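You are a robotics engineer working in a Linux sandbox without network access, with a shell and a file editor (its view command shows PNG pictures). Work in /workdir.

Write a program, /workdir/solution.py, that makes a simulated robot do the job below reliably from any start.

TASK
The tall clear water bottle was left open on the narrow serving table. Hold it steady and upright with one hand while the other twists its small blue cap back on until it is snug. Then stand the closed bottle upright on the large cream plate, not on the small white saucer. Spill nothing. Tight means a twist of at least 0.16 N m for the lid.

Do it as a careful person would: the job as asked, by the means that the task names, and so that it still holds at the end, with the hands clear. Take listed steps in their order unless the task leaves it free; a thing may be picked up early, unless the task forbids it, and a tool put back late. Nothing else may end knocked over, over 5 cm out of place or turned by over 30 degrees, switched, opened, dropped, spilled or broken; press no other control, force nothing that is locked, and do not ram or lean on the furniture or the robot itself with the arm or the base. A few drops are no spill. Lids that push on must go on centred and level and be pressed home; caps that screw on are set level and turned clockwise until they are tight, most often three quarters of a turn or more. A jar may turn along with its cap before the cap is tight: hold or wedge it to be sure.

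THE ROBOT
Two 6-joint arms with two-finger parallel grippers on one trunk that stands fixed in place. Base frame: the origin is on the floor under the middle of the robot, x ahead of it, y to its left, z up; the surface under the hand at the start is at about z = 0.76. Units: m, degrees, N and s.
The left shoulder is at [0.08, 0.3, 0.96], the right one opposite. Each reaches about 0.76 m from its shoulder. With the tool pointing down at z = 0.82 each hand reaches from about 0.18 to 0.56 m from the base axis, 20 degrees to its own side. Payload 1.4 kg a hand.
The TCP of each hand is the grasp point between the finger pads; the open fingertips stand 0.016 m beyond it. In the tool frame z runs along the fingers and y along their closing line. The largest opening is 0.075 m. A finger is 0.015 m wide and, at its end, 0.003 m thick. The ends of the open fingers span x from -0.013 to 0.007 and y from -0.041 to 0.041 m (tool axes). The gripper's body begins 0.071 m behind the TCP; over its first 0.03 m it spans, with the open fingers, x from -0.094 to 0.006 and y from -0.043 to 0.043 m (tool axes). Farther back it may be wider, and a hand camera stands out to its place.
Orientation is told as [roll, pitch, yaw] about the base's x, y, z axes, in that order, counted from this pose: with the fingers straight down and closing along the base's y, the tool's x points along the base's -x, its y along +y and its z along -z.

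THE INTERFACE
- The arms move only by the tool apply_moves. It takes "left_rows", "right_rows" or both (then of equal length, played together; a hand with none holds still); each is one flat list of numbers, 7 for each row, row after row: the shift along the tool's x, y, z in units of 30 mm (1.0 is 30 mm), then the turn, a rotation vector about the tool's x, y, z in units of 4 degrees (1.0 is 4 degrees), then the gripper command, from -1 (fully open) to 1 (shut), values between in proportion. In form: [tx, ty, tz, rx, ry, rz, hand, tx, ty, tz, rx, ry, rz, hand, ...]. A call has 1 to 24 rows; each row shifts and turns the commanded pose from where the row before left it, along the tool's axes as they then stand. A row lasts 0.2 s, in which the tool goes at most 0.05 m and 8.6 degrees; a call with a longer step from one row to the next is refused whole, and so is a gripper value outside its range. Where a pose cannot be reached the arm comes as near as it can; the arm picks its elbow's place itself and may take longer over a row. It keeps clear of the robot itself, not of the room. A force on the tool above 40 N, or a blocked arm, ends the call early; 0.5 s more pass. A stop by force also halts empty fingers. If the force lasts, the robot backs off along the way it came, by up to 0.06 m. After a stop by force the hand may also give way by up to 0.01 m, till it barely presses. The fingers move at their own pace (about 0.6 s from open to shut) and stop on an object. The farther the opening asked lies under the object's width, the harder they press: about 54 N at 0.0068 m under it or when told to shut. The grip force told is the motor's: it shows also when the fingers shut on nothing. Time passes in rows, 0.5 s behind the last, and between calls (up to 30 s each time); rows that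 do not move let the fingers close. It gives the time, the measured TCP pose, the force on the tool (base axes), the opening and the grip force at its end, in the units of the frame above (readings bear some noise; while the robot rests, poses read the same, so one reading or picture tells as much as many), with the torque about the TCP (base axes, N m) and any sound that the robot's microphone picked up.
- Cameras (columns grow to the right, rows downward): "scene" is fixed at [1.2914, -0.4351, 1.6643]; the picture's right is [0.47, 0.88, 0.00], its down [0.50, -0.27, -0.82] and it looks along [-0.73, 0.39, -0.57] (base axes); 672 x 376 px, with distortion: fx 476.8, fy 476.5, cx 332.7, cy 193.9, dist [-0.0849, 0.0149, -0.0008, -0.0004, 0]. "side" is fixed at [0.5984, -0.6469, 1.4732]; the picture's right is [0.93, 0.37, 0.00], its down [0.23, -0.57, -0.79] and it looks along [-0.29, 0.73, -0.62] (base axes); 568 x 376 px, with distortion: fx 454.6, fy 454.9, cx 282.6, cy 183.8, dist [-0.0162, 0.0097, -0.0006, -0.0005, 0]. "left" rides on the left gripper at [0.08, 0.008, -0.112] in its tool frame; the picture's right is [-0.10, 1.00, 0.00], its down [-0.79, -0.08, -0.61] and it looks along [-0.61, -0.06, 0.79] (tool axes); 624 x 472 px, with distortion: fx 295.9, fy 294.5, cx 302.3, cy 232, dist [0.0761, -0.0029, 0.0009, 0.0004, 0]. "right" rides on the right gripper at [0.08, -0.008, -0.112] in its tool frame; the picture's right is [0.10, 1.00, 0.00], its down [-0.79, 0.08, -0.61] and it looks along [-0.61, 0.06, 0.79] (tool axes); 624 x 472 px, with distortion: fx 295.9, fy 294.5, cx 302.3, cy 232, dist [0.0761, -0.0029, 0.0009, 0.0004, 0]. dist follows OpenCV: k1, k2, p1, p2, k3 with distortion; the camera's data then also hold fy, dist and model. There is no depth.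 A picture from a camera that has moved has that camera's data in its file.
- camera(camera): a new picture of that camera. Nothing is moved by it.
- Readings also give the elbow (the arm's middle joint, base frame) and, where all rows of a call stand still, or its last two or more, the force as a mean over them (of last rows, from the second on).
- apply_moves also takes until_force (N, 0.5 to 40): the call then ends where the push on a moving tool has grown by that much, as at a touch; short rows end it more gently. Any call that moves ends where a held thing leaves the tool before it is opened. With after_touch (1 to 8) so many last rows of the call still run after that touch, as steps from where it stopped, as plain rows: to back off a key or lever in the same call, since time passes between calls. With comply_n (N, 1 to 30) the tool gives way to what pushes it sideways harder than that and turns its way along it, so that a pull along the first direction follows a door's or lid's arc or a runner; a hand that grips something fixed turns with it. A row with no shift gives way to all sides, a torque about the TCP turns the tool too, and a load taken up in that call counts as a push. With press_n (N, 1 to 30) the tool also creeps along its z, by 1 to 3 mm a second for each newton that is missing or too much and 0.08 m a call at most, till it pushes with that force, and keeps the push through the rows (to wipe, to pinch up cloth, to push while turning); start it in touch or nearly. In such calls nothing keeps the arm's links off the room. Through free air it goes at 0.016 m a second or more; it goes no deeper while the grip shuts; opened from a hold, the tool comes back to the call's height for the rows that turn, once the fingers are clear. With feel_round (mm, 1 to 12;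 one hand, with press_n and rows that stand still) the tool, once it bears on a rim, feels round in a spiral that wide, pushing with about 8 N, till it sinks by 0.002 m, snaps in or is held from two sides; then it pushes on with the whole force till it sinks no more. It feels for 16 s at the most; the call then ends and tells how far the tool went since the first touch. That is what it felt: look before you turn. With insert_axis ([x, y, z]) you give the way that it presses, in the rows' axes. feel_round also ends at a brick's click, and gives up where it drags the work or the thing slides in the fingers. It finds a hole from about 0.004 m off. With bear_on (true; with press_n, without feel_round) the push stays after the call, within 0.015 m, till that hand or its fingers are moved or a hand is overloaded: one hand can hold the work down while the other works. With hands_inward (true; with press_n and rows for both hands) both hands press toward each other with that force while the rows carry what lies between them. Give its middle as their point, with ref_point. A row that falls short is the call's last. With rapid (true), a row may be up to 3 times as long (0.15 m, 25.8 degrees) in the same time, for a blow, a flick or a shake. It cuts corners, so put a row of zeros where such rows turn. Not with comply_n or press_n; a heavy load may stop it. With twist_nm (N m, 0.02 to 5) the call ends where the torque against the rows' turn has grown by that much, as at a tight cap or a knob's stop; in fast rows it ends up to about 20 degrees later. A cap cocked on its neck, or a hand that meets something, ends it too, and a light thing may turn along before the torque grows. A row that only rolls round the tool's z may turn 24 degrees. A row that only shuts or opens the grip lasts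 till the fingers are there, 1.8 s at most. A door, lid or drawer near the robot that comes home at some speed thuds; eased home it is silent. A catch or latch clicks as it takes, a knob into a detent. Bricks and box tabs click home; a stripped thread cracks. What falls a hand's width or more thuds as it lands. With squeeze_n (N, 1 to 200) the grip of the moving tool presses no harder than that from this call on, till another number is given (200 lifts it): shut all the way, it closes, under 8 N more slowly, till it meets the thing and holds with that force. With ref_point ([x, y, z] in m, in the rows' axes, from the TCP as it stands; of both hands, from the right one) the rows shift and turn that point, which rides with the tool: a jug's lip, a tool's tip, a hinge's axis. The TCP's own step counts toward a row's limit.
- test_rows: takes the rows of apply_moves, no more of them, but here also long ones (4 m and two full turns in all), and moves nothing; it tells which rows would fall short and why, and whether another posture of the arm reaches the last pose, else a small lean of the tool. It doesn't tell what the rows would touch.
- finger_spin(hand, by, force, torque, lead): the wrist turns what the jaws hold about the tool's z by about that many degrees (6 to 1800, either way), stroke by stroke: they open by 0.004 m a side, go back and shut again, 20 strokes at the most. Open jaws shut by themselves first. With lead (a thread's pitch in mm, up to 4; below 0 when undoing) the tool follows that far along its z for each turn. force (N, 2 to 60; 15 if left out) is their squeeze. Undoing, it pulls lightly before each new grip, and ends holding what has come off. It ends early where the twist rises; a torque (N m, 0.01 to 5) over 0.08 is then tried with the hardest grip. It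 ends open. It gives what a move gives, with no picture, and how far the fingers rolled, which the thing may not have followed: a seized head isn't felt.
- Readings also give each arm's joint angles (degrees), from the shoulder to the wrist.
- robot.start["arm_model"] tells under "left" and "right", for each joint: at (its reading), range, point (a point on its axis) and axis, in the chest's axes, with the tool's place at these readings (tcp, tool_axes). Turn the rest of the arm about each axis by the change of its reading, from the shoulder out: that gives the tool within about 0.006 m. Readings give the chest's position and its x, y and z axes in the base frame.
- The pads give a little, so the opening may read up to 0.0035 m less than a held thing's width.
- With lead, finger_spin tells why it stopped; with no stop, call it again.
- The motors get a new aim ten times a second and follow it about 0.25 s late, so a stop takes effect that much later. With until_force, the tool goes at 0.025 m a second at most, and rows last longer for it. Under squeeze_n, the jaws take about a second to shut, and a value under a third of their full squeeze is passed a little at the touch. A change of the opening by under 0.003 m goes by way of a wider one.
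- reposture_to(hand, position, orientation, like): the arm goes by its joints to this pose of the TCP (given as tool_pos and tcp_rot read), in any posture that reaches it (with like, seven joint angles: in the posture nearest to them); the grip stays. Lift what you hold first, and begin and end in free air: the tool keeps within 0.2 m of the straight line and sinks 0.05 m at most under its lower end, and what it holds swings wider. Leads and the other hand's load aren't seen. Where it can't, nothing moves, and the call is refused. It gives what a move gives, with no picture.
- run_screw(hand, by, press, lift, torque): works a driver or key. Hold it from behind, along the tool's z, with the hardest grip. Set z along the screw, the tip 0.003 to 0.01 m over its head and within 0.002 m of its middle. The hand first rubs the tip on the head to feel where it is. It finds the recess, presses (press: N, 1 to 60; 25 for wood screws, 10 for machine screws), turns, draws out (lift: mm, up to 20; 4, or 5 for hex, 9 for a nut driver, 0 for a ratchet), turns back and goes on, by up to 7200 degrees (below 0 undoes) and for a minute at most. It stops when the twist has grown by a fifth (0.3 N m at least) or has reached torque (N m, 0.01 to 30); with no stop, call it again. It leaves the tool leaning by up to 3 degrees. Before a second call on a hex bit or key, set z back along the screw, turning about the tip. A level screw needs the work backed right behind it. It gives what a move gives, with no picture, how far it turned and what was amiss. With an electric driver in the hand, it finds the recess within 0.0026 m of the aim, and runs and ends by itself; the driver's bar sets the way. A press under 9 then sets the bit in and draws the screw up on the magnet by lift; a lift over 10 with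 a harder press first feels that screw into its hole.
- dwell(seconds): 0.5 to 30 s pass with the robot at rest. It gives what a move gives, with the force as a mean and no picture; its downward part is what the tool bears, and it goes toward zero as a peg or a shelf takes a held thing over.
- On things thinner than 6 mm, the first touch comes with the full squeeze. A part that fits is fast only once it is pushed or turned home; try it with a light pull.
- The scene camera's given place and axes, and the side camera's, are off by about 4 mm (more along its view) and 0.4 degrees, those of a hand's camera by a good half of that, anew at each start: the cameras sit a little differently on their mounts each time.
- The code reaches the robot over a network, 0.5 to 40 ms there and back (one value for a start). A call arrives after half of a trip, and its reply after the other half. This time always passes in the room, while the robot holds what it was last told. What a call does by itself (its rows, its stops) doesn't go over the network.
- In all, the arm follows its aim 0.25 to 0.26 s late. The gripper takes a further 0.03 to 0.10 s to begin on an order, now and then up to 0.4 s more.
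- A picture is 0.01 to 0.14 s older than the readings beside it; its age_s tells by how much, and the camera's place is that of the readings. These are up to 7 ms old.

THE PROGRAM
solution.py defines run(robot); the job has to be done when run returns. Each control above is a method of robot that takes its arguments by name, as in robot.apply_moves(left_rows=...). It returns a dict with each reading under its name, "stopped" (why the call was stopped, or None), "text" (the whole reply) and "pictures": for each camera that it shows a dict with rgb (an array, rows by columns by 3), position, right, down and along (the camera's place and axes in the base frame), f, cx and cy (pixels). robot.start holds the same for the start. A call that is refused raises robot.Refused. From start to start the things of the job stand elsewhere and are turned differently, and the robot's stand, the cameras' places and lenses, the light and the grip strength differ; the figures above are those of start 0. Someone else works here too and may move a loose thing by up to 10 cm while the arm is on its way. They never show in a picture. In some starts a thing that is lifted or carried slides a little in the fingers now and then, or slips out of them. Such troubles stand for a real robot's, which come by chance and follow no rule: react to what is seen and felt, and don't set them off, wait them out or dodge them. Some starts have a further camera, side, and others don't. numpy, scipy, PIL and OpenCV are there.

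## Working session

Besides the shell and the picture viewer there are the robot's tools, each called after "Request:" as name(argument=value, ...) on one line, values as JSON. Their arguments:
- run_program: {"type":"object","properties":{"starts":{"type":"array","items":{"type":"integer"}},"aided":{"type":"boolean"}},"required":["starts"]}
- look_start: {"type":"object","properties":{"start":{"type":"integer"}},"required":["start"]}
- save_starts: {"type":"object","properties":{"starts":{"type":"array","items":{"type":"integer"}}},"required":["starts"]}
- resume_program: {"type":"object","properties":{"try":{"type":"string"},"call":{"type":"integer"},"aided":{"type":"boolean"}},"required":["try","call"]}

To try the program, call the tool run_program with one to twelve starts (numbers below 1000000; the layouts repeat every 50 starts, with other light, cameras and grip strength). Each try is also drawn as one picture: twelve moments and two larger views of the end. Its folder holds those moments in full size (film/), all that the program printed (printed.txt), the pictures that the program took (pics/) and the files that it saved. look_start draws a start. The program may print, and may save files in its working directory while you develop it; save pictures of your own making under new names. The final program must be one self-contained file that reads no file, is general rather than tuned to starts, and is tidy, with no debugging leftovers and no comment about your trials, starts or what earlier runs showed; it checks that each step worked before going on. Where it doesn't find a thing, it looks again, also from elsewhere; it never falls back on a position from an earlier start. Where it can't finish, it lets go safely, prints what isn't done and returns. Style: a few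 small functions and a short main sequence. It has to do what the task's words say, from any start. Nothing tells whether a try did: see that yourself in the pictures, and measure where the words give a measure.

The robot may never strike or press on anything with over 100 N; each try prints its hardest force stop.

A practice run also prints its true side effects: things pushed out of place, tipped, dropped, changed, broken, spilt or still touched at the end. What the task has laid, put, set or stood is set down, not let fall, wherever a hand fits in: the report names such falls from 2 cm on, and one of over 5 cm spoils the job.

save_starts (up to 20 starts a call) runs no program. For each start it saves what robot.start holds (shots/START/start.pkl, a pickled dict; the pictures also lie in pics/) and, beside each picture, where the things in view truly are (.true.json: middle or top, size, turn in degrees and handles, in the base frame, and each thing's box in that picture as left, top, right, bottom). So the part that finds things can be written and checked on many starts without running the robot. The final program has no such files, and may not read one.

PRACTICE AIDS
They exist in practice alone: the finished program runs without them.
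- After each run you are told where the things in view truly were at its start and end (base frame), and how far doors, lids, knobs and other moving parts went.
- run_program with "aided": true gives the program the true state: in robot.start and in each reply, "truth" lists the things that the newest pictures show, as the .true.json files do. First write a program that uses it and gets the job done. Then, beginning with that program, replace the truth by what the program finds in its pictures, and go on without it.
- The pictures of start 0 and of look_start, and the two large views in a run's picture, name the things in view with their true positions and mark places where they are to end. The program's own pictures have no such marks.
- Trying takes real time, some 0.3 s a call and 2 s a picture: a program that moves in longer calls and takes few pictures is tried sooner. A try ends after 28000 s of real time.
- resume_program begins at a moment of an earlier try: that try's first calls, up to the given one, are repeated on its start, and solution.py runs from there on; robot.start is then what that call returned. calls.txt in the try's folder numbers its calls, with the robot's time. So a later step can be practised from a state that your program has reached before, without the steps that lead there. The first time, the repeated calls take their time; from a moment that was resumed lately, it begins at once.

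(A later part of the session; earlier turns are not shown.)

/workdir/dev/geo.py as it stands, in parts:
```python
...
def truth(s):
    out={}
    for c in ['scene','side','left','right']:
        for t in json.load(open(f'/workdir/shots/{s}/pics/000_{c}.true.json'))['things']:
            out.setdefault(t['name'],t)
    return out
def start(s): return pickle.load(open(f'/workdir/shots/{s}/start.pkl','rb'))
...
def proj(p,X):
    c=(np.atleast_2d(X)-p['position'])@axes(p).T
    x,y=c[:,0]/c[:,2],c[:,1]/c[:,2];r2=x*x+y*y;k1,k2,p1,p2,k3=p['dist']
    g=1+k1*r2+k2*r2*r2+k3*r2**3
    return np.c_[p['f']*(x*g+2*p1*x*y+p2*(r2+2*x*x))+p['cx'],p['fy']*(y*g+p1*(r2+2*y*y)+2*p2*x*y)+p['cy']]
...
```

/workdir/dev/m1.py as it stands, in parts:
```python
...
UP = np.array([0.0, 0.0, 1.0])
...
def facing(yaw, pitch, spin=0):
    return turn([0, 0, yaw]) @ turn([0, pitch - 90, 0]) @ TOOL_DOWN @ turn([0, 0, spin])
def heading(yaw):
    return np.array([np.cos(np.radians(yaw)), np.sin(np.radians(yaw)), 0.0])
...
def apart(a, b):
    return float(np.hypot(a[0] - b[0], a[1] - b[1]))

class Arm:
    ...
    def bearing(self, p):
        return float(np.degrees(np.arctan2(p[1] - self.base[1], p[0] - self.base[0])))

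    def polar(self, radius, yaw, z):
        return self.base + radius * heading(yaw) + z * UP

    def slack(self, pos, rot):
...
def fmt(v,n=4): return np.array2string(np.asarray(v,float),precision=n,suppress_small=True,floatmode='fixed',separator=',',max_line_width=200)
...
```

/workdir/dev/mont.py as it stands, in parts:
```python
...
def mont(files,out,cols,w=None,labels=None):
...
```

```bash
cd /workdir; cat dev/geo.py dev/kin.py dev/mont.py dev/show.py dev/crop.py dev/grid.py; cat shots/0/pics/*right*.true.json | head -60
```

```text
import json,pickle,numpy as np,cv2
def truth(s):
    out={}
    for c in ['scene','side','left','right']:
        for t in json.load(open(f'/workdir/shots/{s}/pics/000_{c}.true.json'))['things']:
            out.setdefault(t['name'],t)
    return out
def start(s): return pickle.load(open(f'/workdir/shots/{s}/start.pkl','rb'))
def axes(p): return np.array([p['right'],p['down'],p['along']],float)
def proj(p,X):
    c=(np.atleast_2d(X)-p['position'])@axes(p).T
    x,y=c[:,0]/c[:,2],c[:,1]/c[:,2];r2=x*x+y*y;k1,k2,p1,p2,k3=p['dist']
    g=1+k1*r2+k2*r2*r2+k3*r2**3
    return np.c_[p['f']*(x*g+2*p1*x*y+p2*(r2+2*x*x))+p['cx'],p['fy']*(y*g+p1*(r2+2*y*y)+2*p2*x*y)+p['cy']]
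def circ(c,r,n=48):
    a=np.linspace(0,2*np.pi,n,endpoint=False);return np.array(c)+r*np.c_[np.cos(a),np.sin(a),0*a]
def draw(im,uv,col=(0,255,0),s=1):
    for u,v in uv:
        if abs(u)<5000 and abs(v)<5000: cv2.circle(im,(int(((u+.5)*s-.5)*16),int(((v+.5)*s-.5)*16)),12,col,-1,cv2.LINE_AA,4)
def overlay(p,things,s=1):
    im=cv2.resize(p['rgb'][:,:,::-1].copy(),None,fx=s,fy=s,interpolation=cv2.INTER_CUBIC)
    for t in things:
        c=t['centre']
        if t['name']=='water bottle':
            for h,r in[(0,.03),(.06,.032),(.11,.032),(.213,.014)]: draw(im,proj(p,circ([c[0],c[1],t['foot_top_z'][0]+h],r)),s=s)
        if t['name']=='lid': draw(im,proj(p,circ([c[0],c[1],t['foot_top_z'][1]],.016)),s=s)
        if t['name']=='side plate': draw(im,proj(p,circ([c[0],c[1],.78],.1)),s=s)
    return im
import numpy as np
from scipy.spatial.transform import Rotation as Rot
DOWN=np.diag([-1.,1,-1])
def rv(v): return Rot.from_rotvec(np.radians(v)).as_matrix()
def tool(yaw,pitch=90,spin=0):
    """pitch: below horizontal"""
    return rv([0,0,yaw])@rv([0,pitch-90,0])@DOWN@rv([0,0,spin])
class Kin:
    def __init__(s,m,chest):
        k=[0,1,3,4,5,6]
        s.at=np.array(m['at'])[k]; s.rng=np.array(m['range'])[k]
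        s.pt=np.array(m['point'])[k]+chest; s.ax=np.array(m['axis'])[k]; s.ax/=np.linalg.norm(s.ax,axis=1)[:,None]
        s.p0=np.array(m['tcp'])+chest; s.R0=Rot.from_matrix(np.array(m['tool_axes']).T).as_matrix()
    def fk(s,q,full=False):
        R=np.eye(3);t=np.zeros(3);P=[];A=[]
        Rs=Rot.from_rotvec(s.ax*np.radians(q-s.at)[:,None]).as_matrix()
        for i in range(6):
            P.append(R@s.pt[i]+t);A.append(R@s.ax[i])
            t=R@(s.pt[i]-Rs[i]@s.pt[i])+t;R=R@Rs[i]
        p=R@s.p0+t;Rt=R@s.R0
        if full: return p,Rt,np.array(P),np.array(A)
        return p,Rt
    def ik(s,p,R,q=None,n=60):
        q=(s.at if q is None else q).copy()
        for _ in range(n):
            pc,Rc,P,A=s.fk(q,True)
            e=np.r_[p-pc,0.2*Rot.from_matrix(R@Rc.T).as_rotvec()]
            if np.linalg.norm(e)<1e-4: break
            J=np.r_[np.cross(A,pc-P).T,0.2*A.T]
            d=np.degrees(np.linalg.solve(J.T@J+1e-4*np.eye(6),J.T@e))
            q=np.clip(q+d*min(1,20/np.abs(d).max()),s.rng[:,0],s.rng[:,1])
        return q,np.linalg.norm(e)
    def margin(s,q): return np.minimum(q-s.rng[:,0],s.rng[:,1]-q).min()
import sys,cv2,numpy as np
def mont(files,out,cols,w=None,labels=None):
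    ims=[cv2.imread(f) if isinstance(f,str) else f for f in files]
    w=w or max(i.shape[1] for i in ims)
    ims=[cv2.resize(i,(w,int(i.shape[0]*w/i.shape[1])),interpolation=cv2.INTER_AREA if i.shape[1]>w else cv2.INTER_CUBIC) for i in ims]
    h=max(i.shape[0] for i in ims)
    rows=(len(ims)+cols-1)//cols
    M=np.zeros((rows*h,cols*w,3),np.uint8)
    for k,i in enumerate(ims):
        r,c=divmod(k,cols)
        M[r*h:r*h+i.shape[0],c*w:(c+1)*w]=i
        if labels: cv2.putText(M,str(labels[k]),(c*w+4,r*h+16),0,0.55,(0,255,0),1,cv2.LINE_AA)
    cv2.imwrite(out,M)
if __name__=='__main__':
    out=sys.argv[1];cols=int(sys.argv[2]);w=int(sys.argv[3]);fs=sys.argv[4:]
    mont(fs,out,cols,w,[f[-28:] for f in fs])
import sys,pickle; sys.path.insert(0,'/workdir/dev')
from mont import mont
run=sys.argv[1]; cols=int(sys.argv[2]); w=int(sys.argv[3]); sel=sys.argv[4:]
L=pickle.load(open(f'{run}/log.pkl','rb'))
idx=[i for i in range(len(L)) if not sel or str(i) in sel or L[i][0] in sel]
print([(i,L[i][0],L[i][1]) for i in range(len(L))])
mont([L[i][2]['pictures'][L[i][1]]['rgb'][:,:,::-1].copy() for i in idx],'/workdir/dev/o.png',cols,w,[f'{i} {L[i][0]} {L[i][1]}' for i in idx])
import sys,pickle; sys.path.insert(0,'/workdir/dev')
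from mont import mont
import cv2
run=sys.argv[1]; cols=int(sys.argv[2]); x0,y0,x1,y1=map(int,sys.argv[3].split(',')); w=int(sys.argv[4]); sel=sys.argv[5:]
L=pickle.load(open(f'{run}/log.pkl','rb'))
idx=[i for i in range(len(L)) if not sel or str(i) in sel or L[i][0] in sel]
mont([L[i][2]['pictures'][L[i][1]]['rgb'][y0:y1,x0:x1,::-1].copy() for i in idx],'/workdir/dev/o.png',cols,w,[f'{i} {L[i][0]} {L[i][1]}' for i in idx])
import sys,pickle,glob; sys.path.insert(0,'/workdir/dev')
from mont import mont
# grid.py 'runglob' cols crop w tag[:cam] ...
runs=sorted(glob.glob(sys.argv[1]),key=lambda r:(r.split('_start')[0],int(r.split('_start')[1]))); cols=int(sys.argv[2]); x0,y0,x1,y1=map(int,sys.argv[3].split(',')); w=int(sys.argv[4]); sel=sys.argv[5:]
ims=[];lab=[]
for s in sel:
  for run in runs:
    try: L=pickle.load(open(f'{run}/log.pkl','rb'))
    except: continue
    for i,(t,c,r) in enumerate(L):
        if s in(t,f'{t}:{c}'): ims.append(r['pictures'][c]['rgb'][y0:y1,x0:x1,::-1].copy());lab.append(f"{run.split('start')[1]} {i} {t} {c[0]}")
mont(ims,'/workdir/dev/o.png',cols,w,lab)
{"time_s": 0.0, "things": [{"name": "water bottle", "centre": [0.449, -0.039, 0.866], "size": [0.064, 0.064, 0.213], "yaw": -11.0, "tilt": 0, "foot_top_z": [0.76, 0.973], "box": [529, 179, 635, 323]}, {"name": "side plate", "centre": [0.448, 0.275, 0.77], "size": [0.2, 0.197, 0.02], "yaw": -150.0, "tilt": 0, "foot_top_z": [0.76, 0.78]}, {"name": "lid", "centre": [0.48, -0.221, 0.766], "size": [0.032, 0.032, 0.013], "yaw": -90.0, "tilt": 0, "foot_top_z": [0.76, 0.773], "box": [350, 208, 370, 240]}, {"name": "cloth napkin", "centre": [0.823, -0.251, 0.768], "corners": [[0.91, -0.104, 0.775], [0.733, -0.028, 0.761], [0.746, -0.41, 0.782], [0.847, -0.434, 0.768]], "top_z": 0.794, "box": [286, 346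, 370, 368]}]}
```

```bash
cd /workdir; python dev/grid.py 'runs/008_*' 3 0,0,700,480 560 survey:scene survey:right; cp dev/o.png dev/o2.png; python dev/grid.py 'runs/008_*' 3 0,0,700,480 560 b11 b6
```

```text
(no output)
```

View /workdir/dev/o2.png

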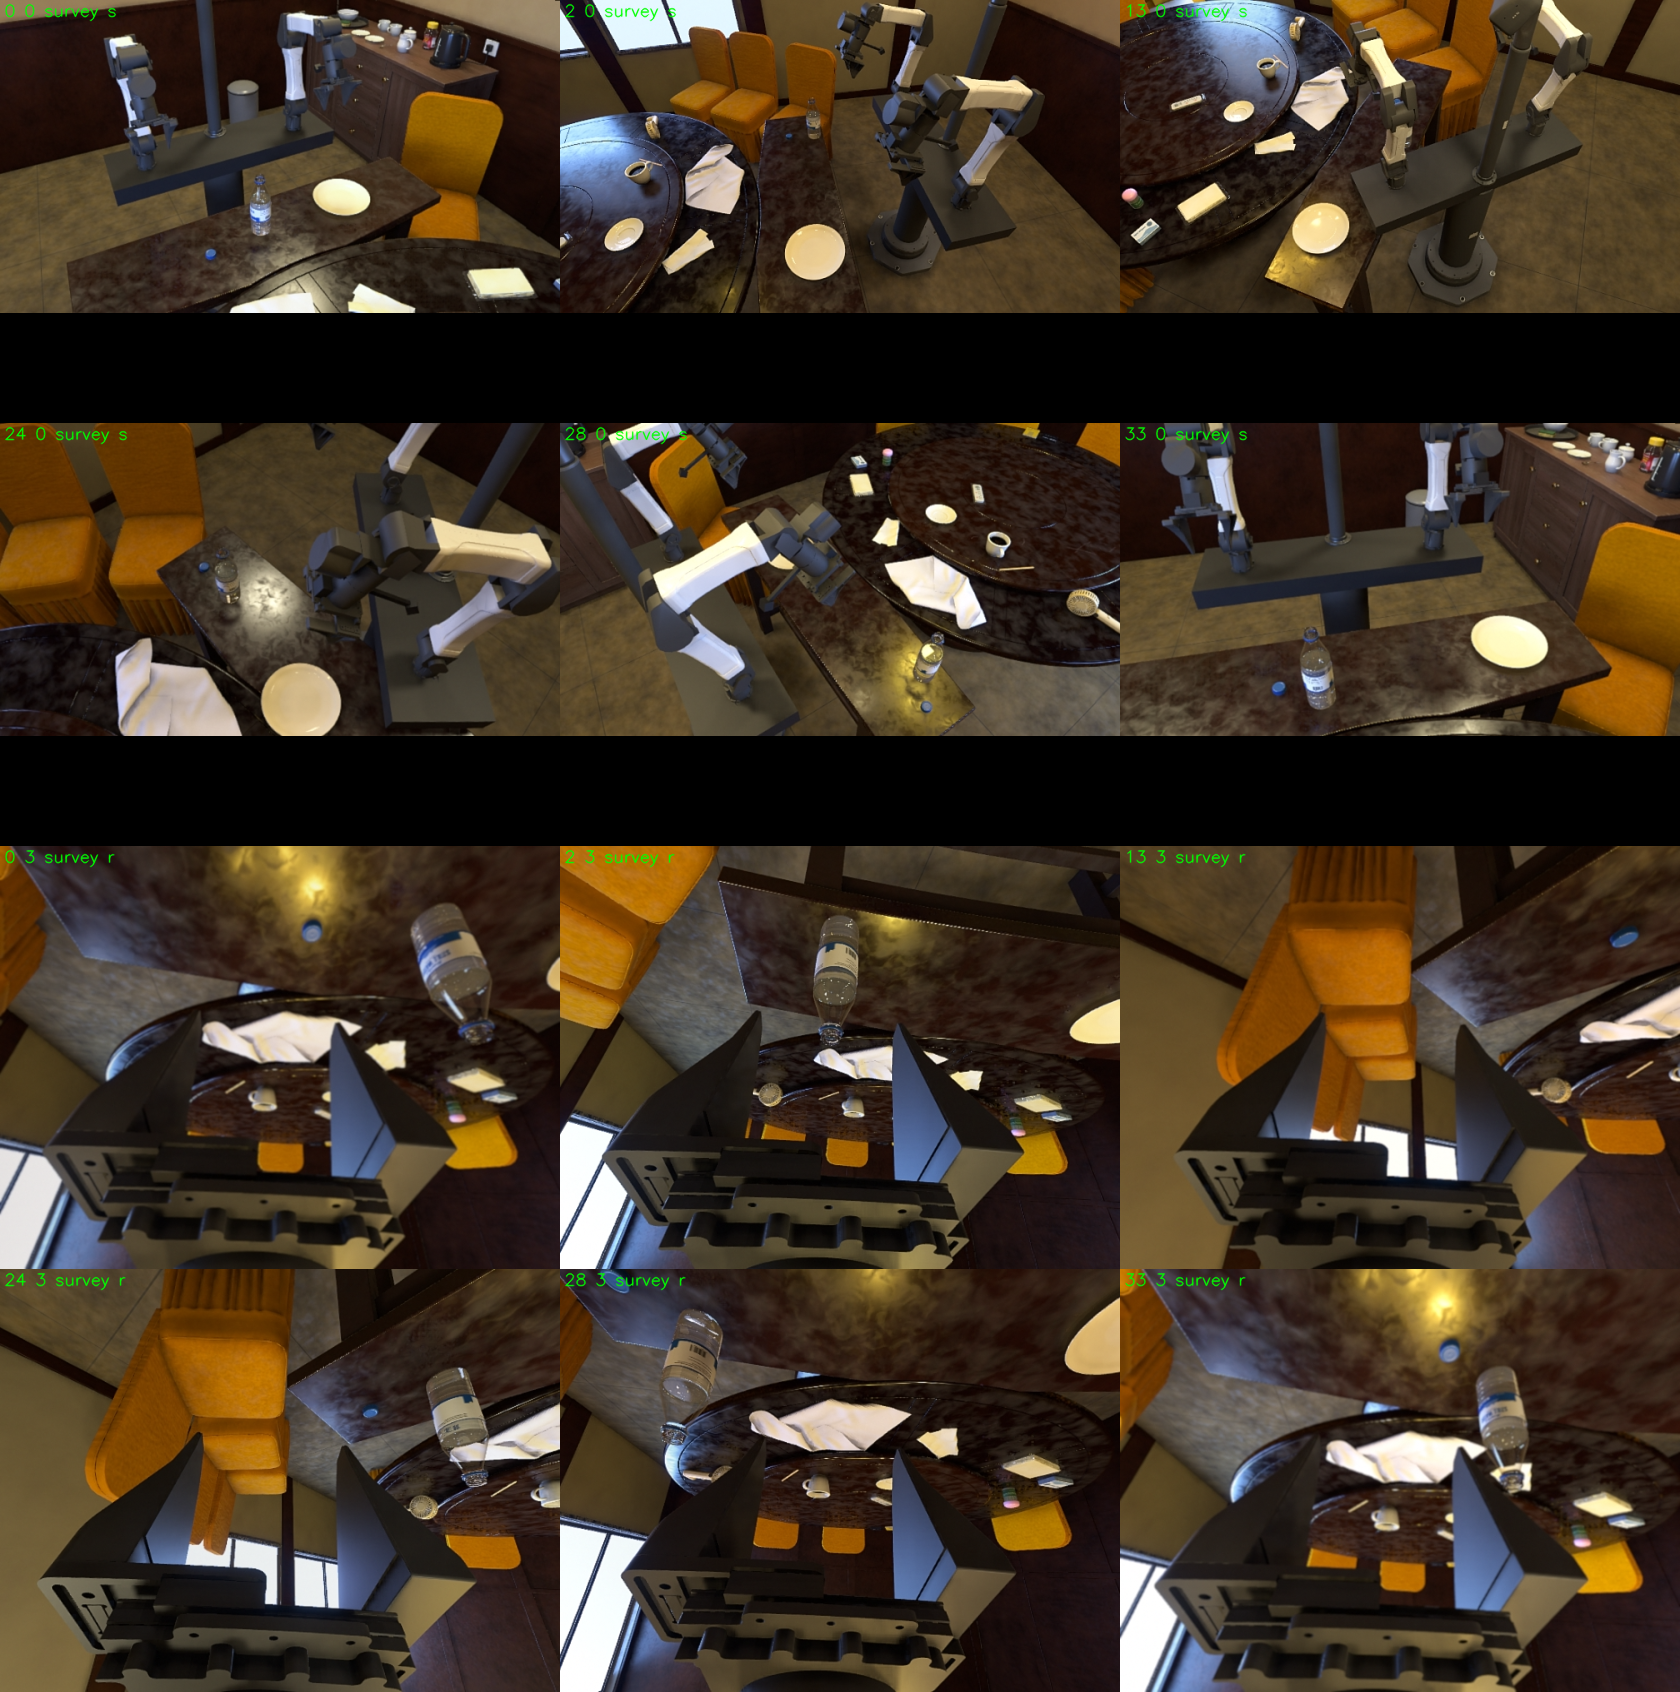

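View /workdir/dev/o.png

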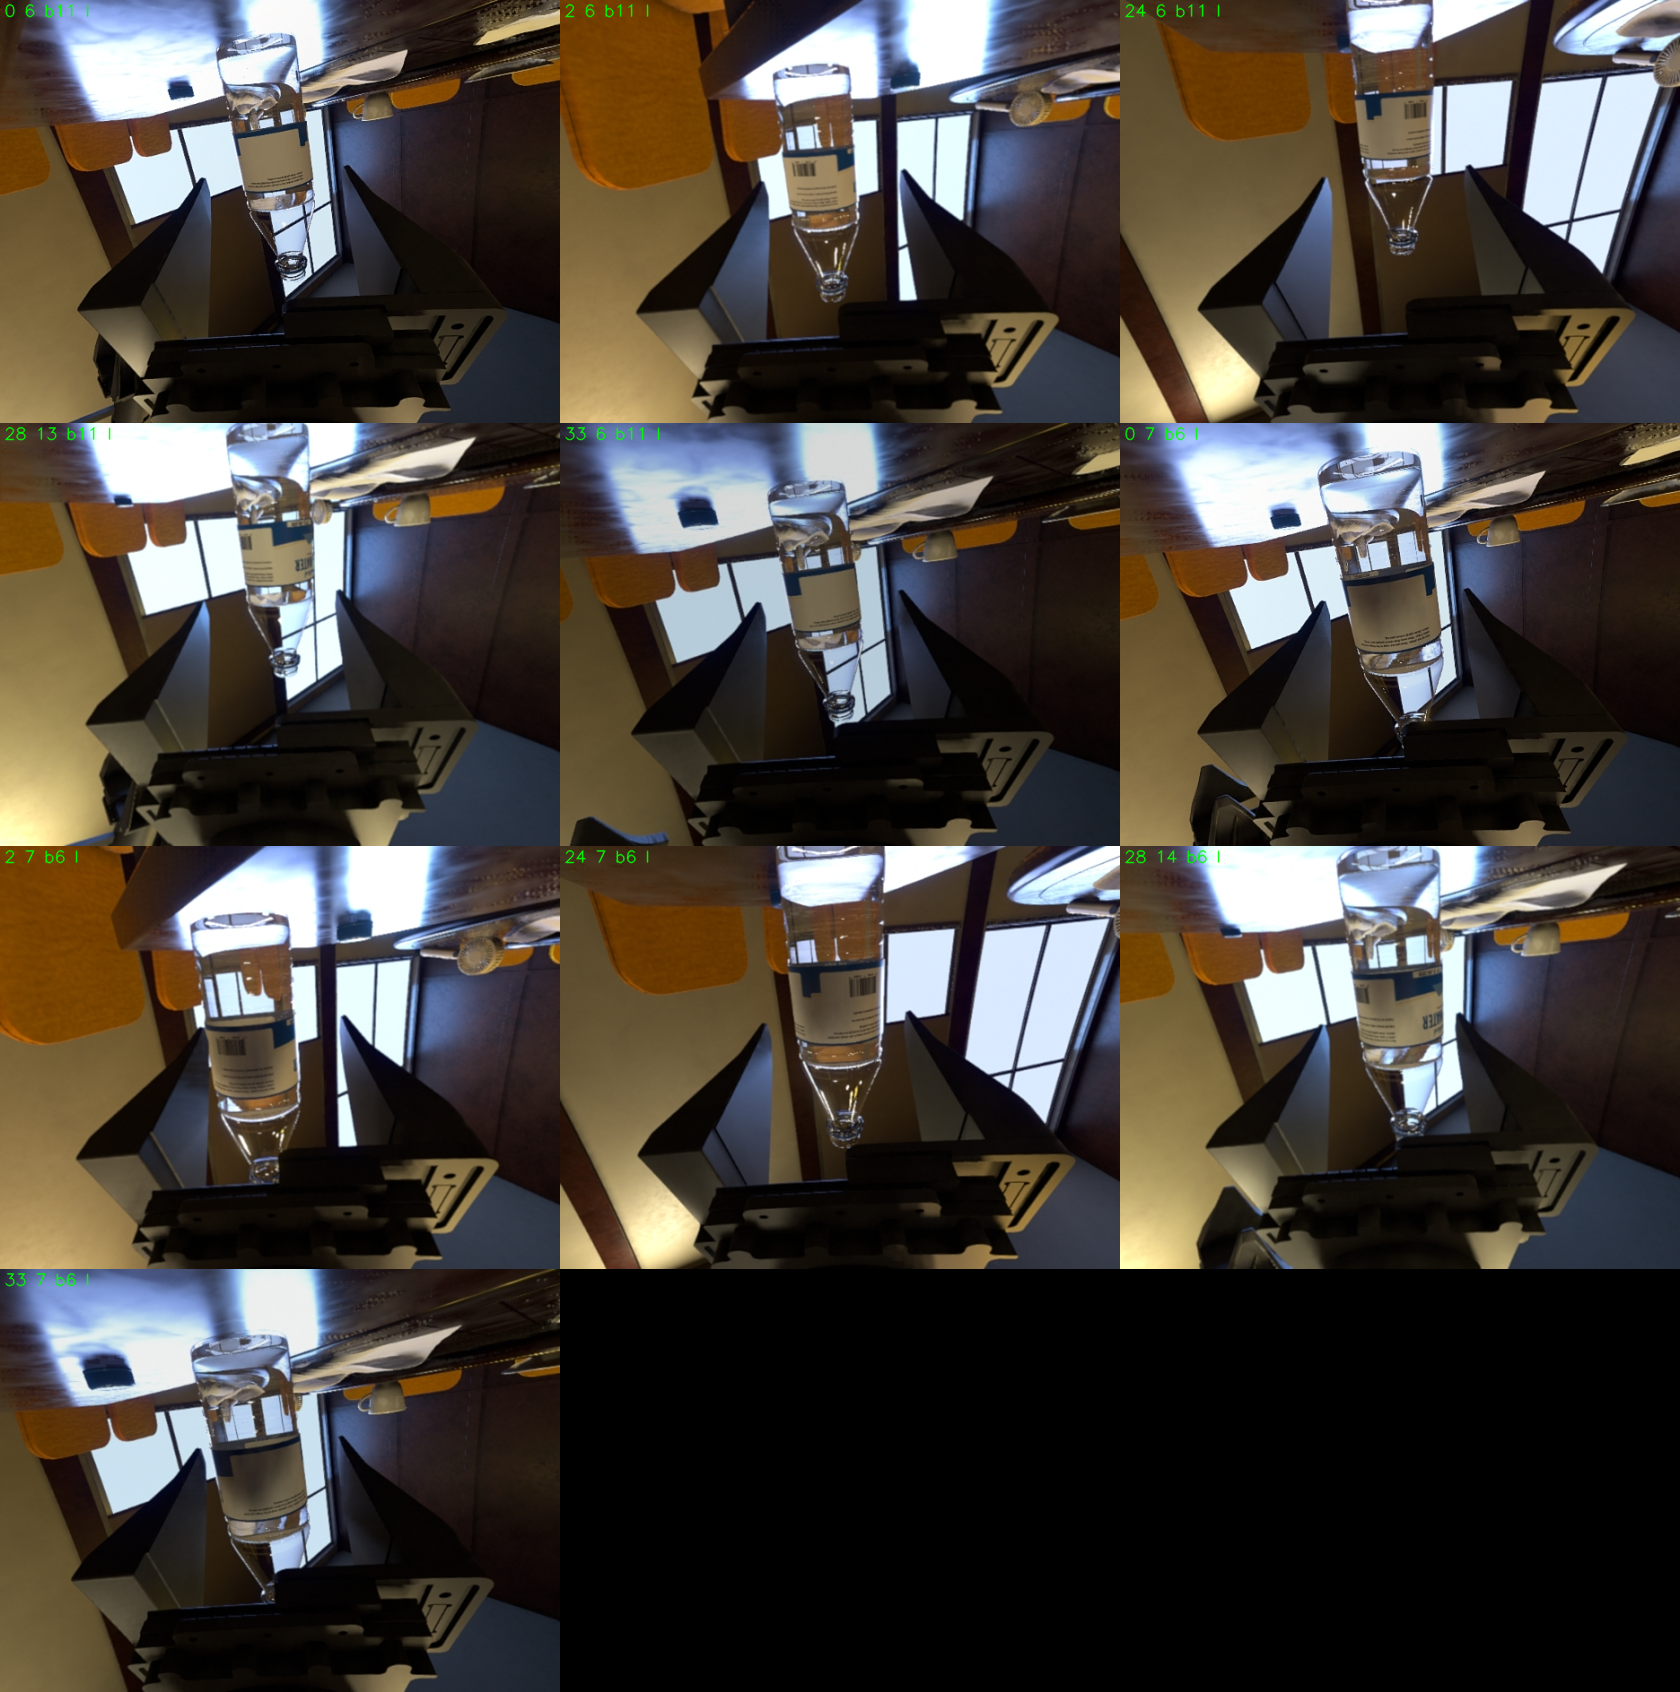

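```bash
cd /workdir; cat > dev/f1.py <<'E'
import sys; sys.path.insert(0,'dev')
from m1 import *
import geo
class Rb: pass
rb=Rb(); rb.start=geo.start(0)
R=Arm(rb,'right');L=Arm(rb,'left')
print(R.limits)
for pitch in (90,80,75,70,60,50,45):
    out=[]
    for r in (.32,.35,.38,.41,.44,.47,.50,.53,.56,.59,.62):
        c=R.polar(r,0,.973)
        ok=[]
        for a in range(0,120,5):
            O=facing(a,pitch)
            if min(R.slack(c-.008*O[:,2]+dz*UP,O) for dz in (0,))<4: ok.append(0)
            else: ok.append(1)
        O=facing(0,pitch)
        n=(ok+[0]).index(0)
        out.append(f"{r}:{(n-1)*5 if n else '-'}{'' if R.slack(c-.008*O[:,2]+.025*UP,O)>3 else '*'}")
    print(pitch,' '.join(out))
res=[]
for s in range(50):
    t=geo.truth(s);b,c,p=(np.array(t[k]['centre']) for k in('water bottle','lid','side plate'))
    best=None
    pts=[]
    for a in np.linspace(0,1,21):
        for w in np.linspace(0,1,6):
            for ang in range(0,360,20):
                g=(1-a)*((1-w)*(b+.012*heading(ang))+w*c)+a*(p+.08*heading(ang))
                if apart(g,p)>.15 and apart(g,L.base)<.68: pts.append((apart(g,R.base),R.bearing(g),apart(g,L.base),g))
    m=min(pts,key=lambda x:x[0]); 
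    seg=[(apart(g,R.base)) for g in (b+a*(p-b) for a in np.linspace(0,1,41)) if apart(g,p)>.15 and apart(g,L.base)<.68]
    res.append((m[0],s,m[1],m[2],min(seg),apart(c,R.base),R.bearing(c)))
for r in sorted(res): print(fmt(r,2))
E
python dev/f1.py
```

```text
[[-148.  173.]
 [ -88.  118.]
 [   2.  175.]
 [ -88.   88.]
 [   2.  178.]
 [-118.  118.]]
90 0.32:115* 0.35:115* 0.38:-* 0.41:-* 0.44:-* 0.47:-* 0.5:-* 0.53:-* 0.56:-* 0.59:-* 0.62:-*
80 0.32:115 0.35:115 0.38:100 0.41:75 0.44:30* 0.47:-* 0.5:-* 0.53:-* 0.56:-* 0.59:-* 0.62:-*
75 0.32:110 0.35:100 0.38:95 0.41:80 0.44:65 0.47:30* 0.5:-* 0.53:-* 0.56:-* 0.59:-* 0.62:-*
70 0.32:100 0.35:95 0.38:90 0.41:80 0.44:70 0.47:55 0.5:5* 0.53:-* 0.56:-* 0.59:-* 0.62:-*
60 0.32:90 0.35:90 0.38:85 0.41:80 0.44:75 0.47:70 0.5:55 0.53:35 0.56:-* 0.59:-* 0.62:-*
50 0.32:85 0.35:85 0.38:80 0.41:80 0.44:75 0.47:70 0.5:65 0.53:55 0.56:40 0.59:20* 0.62:-*
45 0.32:85 0.35:80 0.38:80 0.41:80 0.44:75 0.47:70 0.5:70 0.53:60 0.56:50 0.59:35 0.62:10*
[  0.27, 44.00,  4.01,  0.64,  0.31,  0.44,-32.87]
[ 0.30, 5.00,23.68, 0.55, 0.32, 0.35, 1.62]
[  0.32, 37.00,  0.16,  0.68,  0.33,  0.51,-22.75]
[  0.32, 26.00,  0.53,  0.68,  0.36,  0.50,-32.45]
[ 0.32, 7.00,29.43, 0.52, 0.33, 0.42, 2.17]
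[ 0.33,45.00,12.28, 0.62, 0.34, 0.42, 7.58]
[ 0.33,40.00,33.49, 0.50, 0.34, 0.42, 5.02]
[ 0.33,19.00,23.32, 0.56, 0.34, 0.42,-0.01]
[  0.33, 42.00,  9.21,  0.64,  0.40,  0.42,-28.16]
[ 0.34,14.00,15.40, 0.61, 0.35, 0.42,-6.13]
[ 0.35,35.00, 4.94, 0.67, 0.40, 0.35,-6.55]
[  0.35, 41.00,  3.01,  0.68,  0.37,  0.44,-17.83]
[ 0.35,32.00,16.92, 0.60, 0.36, 0.39,-5.93]
[  0.36, 16.00,  4.93,  0.67,  0.39,  0.51,-22.44]
[ 0.36,38.00, 6.79, 0.66, 0.40, 0.38,-9.83]
[ 0.36, 1.00,11.73, 0.63, 0.38, 0.38,-6.06]
[  0.37, 29.00, 16.96,  0.60,  0.40,  0.44,-19.18]
[  0.38, 28.00,  8.16,  0.66,  0.46,  0.51,-34.36]
[ 0.38,20.00,28.52, 0.54, 0.39, 0.42, 6.64]
[ 0.38,43.00, 5.95, 0.68, 0.42, 0.39,-5.98]
[  0.38,  3.00, 11.78,  0.64,  0.45,  0.45,-20.87]
[  0.39, 12.00,  6.39,  0.68,  0.43,  0.45,-21.58]
[ 0.40,10.00,27.46, 0.55, 0.41, 0.46,-4.98]
[ 0.40,25.00,11.40, 0.65, 0.48, 0.42,-6.40]
[ 0.41,30.00,14.00, 0.64, 0.50, 0.42,-0.97]
[ 0.41,31.00,22.97, 0.58, 0.42, 0.52, 0.87]
[ 0.41,36.00,15.36, 0.63, 0.43, 0.46,-4.99]
[ 0.42,23.00,24.71, 0.57, 0.43, 0.48,-4.77]
[ 0.42,47.00,12.62, 0.65, 0.48, 0.42, 6.24]
[ 0.42,34.00, 8.86, 0.68, 0.48, 0.42, 4.75]
[ 0.43, 0.00,13.86, 0.65, 0.47, 0.43,10.64]
[ 0.43,27.00,22.68, 0.59, 0.44, 0.49,-4.68]
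[ 0.43,33.00,12.86, 0.66, 0.51, 0.43,12.86]
[ 0.43, 8.00,14.02, 0.65, 0.52, 0.43,14.02]
[  0.43, 18.00,  9.64,  0.68,  0.50,  0.46,-23.55]
[ 0.44,11.00,11.49, 0.67, 0.46, 0.55,-9.46]
[ 0.44, 2.00,10.42, 0.68, 0.46, 0.57, 0.69]
[ 0.44,15.00,13.35, 0.66, 0.48, 0.47,-5.96]
[ 0.44, 6.00,11.28, 0.67, 0.46, 0.57, 3.30]
[ 0.44, 9.00,29.75, 0.54, 0.46, 0.47, 6.90]
[ 0.44,22.00,19.03, 0.62, 0.56, 0.44,19.03]
[ 0.45,21.00,10.43, 0.68, 0.47, 0.57, 2.00]
[ 0.45,39.00,16.94, 0.64, 0.46, 0.49,-4.71]
[  0.45, 48.00, 11.14,  0.68,  0.49,  0.54,-28.96]
[ 0.46,49.00,12.21, 0.67, 0.48, 0.57, 7.09]
[ 0.46, 4.00,19.03, 0.63, 0.51, 0.47, 6.54]
[ 0.49,17.00,32.07, 0.54, 0.50, 0.53,10.77]
[ 0.50,46.00,37.58, 0.49, 0.51, 0.66,33.01]
[ 0.50,13.00,63.56, 0.27, 0.52, 0.60,40.14]
[ 0.60,24.00,42.41, 0.48, 0.62, 0.65,21.42]
```

```bash
cd /workdir; python - <<'E'
import sys,pickle; sys.path.insert(0,'dev')
import cv2,numpy as np
from mont import mont
import geo
ims=[];lab=[]
for s in (0,24,28,33):
    L=pickle.load(open(f'runs/008_start{s}/log.pkl','rb'))
    for t,c,r in L:
        if t=='over' and c in('scene','side'):
            p=r['pictures'][c];b=[x for x in r['truth'] if x['name']=='water bottle']
            if not b: continue
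            u,v=geo.proj(p,np.array(b[0]['centre'])+[0,0,.05])[0].astype(int)
            im=cv2.copyMakeBorder(p['rgb'][:,:,::-1].copy(),150,150,150,150,0)[v+150-100:v+150+100,u+150-120:u+150+120]
            im=(255*(im/255)**.6).astype(np.uint8)
            ims.append(im);lab.append(f'{s}{c}')
mont(ims,'dev/o.png',4,440,lab)
L=pickle.load(open(f'runs/008_start0/log.pkl','rb'))
print(L[5][2]['reply'].keys())
E
```

```text
dict_keys(['stopped', 'text', 'time', 'left_tool_pos', 'left_tcp_rot', 'left_wrist_force', 'left_moment', 'left_finger_gap', 'left_finger_force', 'left_joint angles', 'left_elbow', 'right_tool_pos', 'right_tcp_rot', 'right_wrist_force', 'right_moment', 'right_finger_gap', 'right_finger_force', 'right_joint angles', 'right_elbow', "left joints allow a turn about the tool's z of", 'chest position', 'chest axes', 'truth'])
```

View /workdir/dev/o.png

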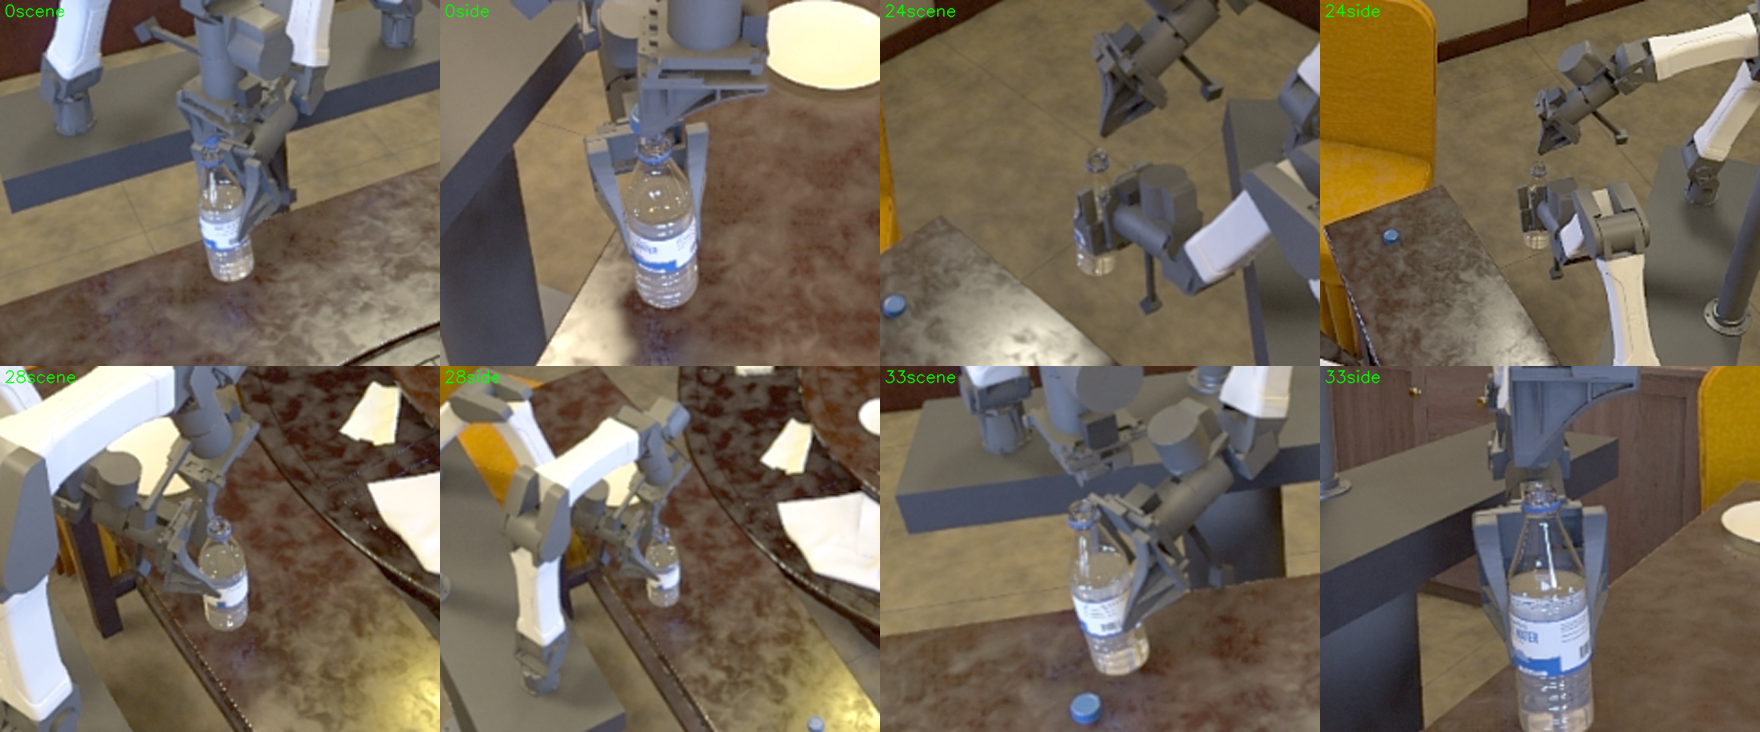

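```bash
cd /workdir; cat > dev/rect.py <<'E'
import sys,pickle; sys.path.insert(0,'dev')
import cv2,numpy as np
from mont import mont
import geo
ims=[];lab=[]
for run,tag in (('008_start24','b11'),('008_start2','b11'),('008_start33','b11'),('008_start0','b11'),('008_start28','b11'),('005_start5','b16')):
    L=pickle.load(open(f'runs/{run}/log.pkl','rb'))
    for t,c,r in L:
        if t==tag:
            p=r['pictures'][c];b=np.array([x for x in r['truth'] if x['name']=='water bottle'][0]['centre']);b[2]=.76
            d=b-p['position'];d[2]=0;D=np.linalg.norm(d);d/=D;s=np.array([d[1],-d[0],0])
            S=3.5
            h,w=np.mgrid[.235:-.025:-.001/S,-.045:.045:.001/S]
            X=b+w[...,None]*s+h[...,None]*np.array([0,0,1.])
            uv=geo.proj(p,X.reshape(-1,3)).reshape(*h.shape,2).astype(np.float32)
            im=cv2.remap(p['rgb'][:,:,::-1].copy(),uv[...,0],uv[...,1],cv2.INTER_CUBIC)
            im=(255*(im/255)**.65).astype(np.uint8)
            for k in range(0,230,10):
                y=int((235-k)*S);cv2.line(im,(0,y),(12,y),(0,255,0));cv2.putText(im,str(k),(14,y+4),0,.35,(0,255,0))
            for k in range(-40,41,10):
                x=int((45+k)*S);cv2.line(im,(x,im.shape[0]-12),(x,im.shape[0]),(0,255,0))
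            ims.append(im);lab.append(f'{run[9:]} D{D:.3f} z{p["position"][2]-.76:.3f}')
mont(ims,'dev/o.png',6,None,lab)
E
python dev/rect.py
```

```text
(no output)
```

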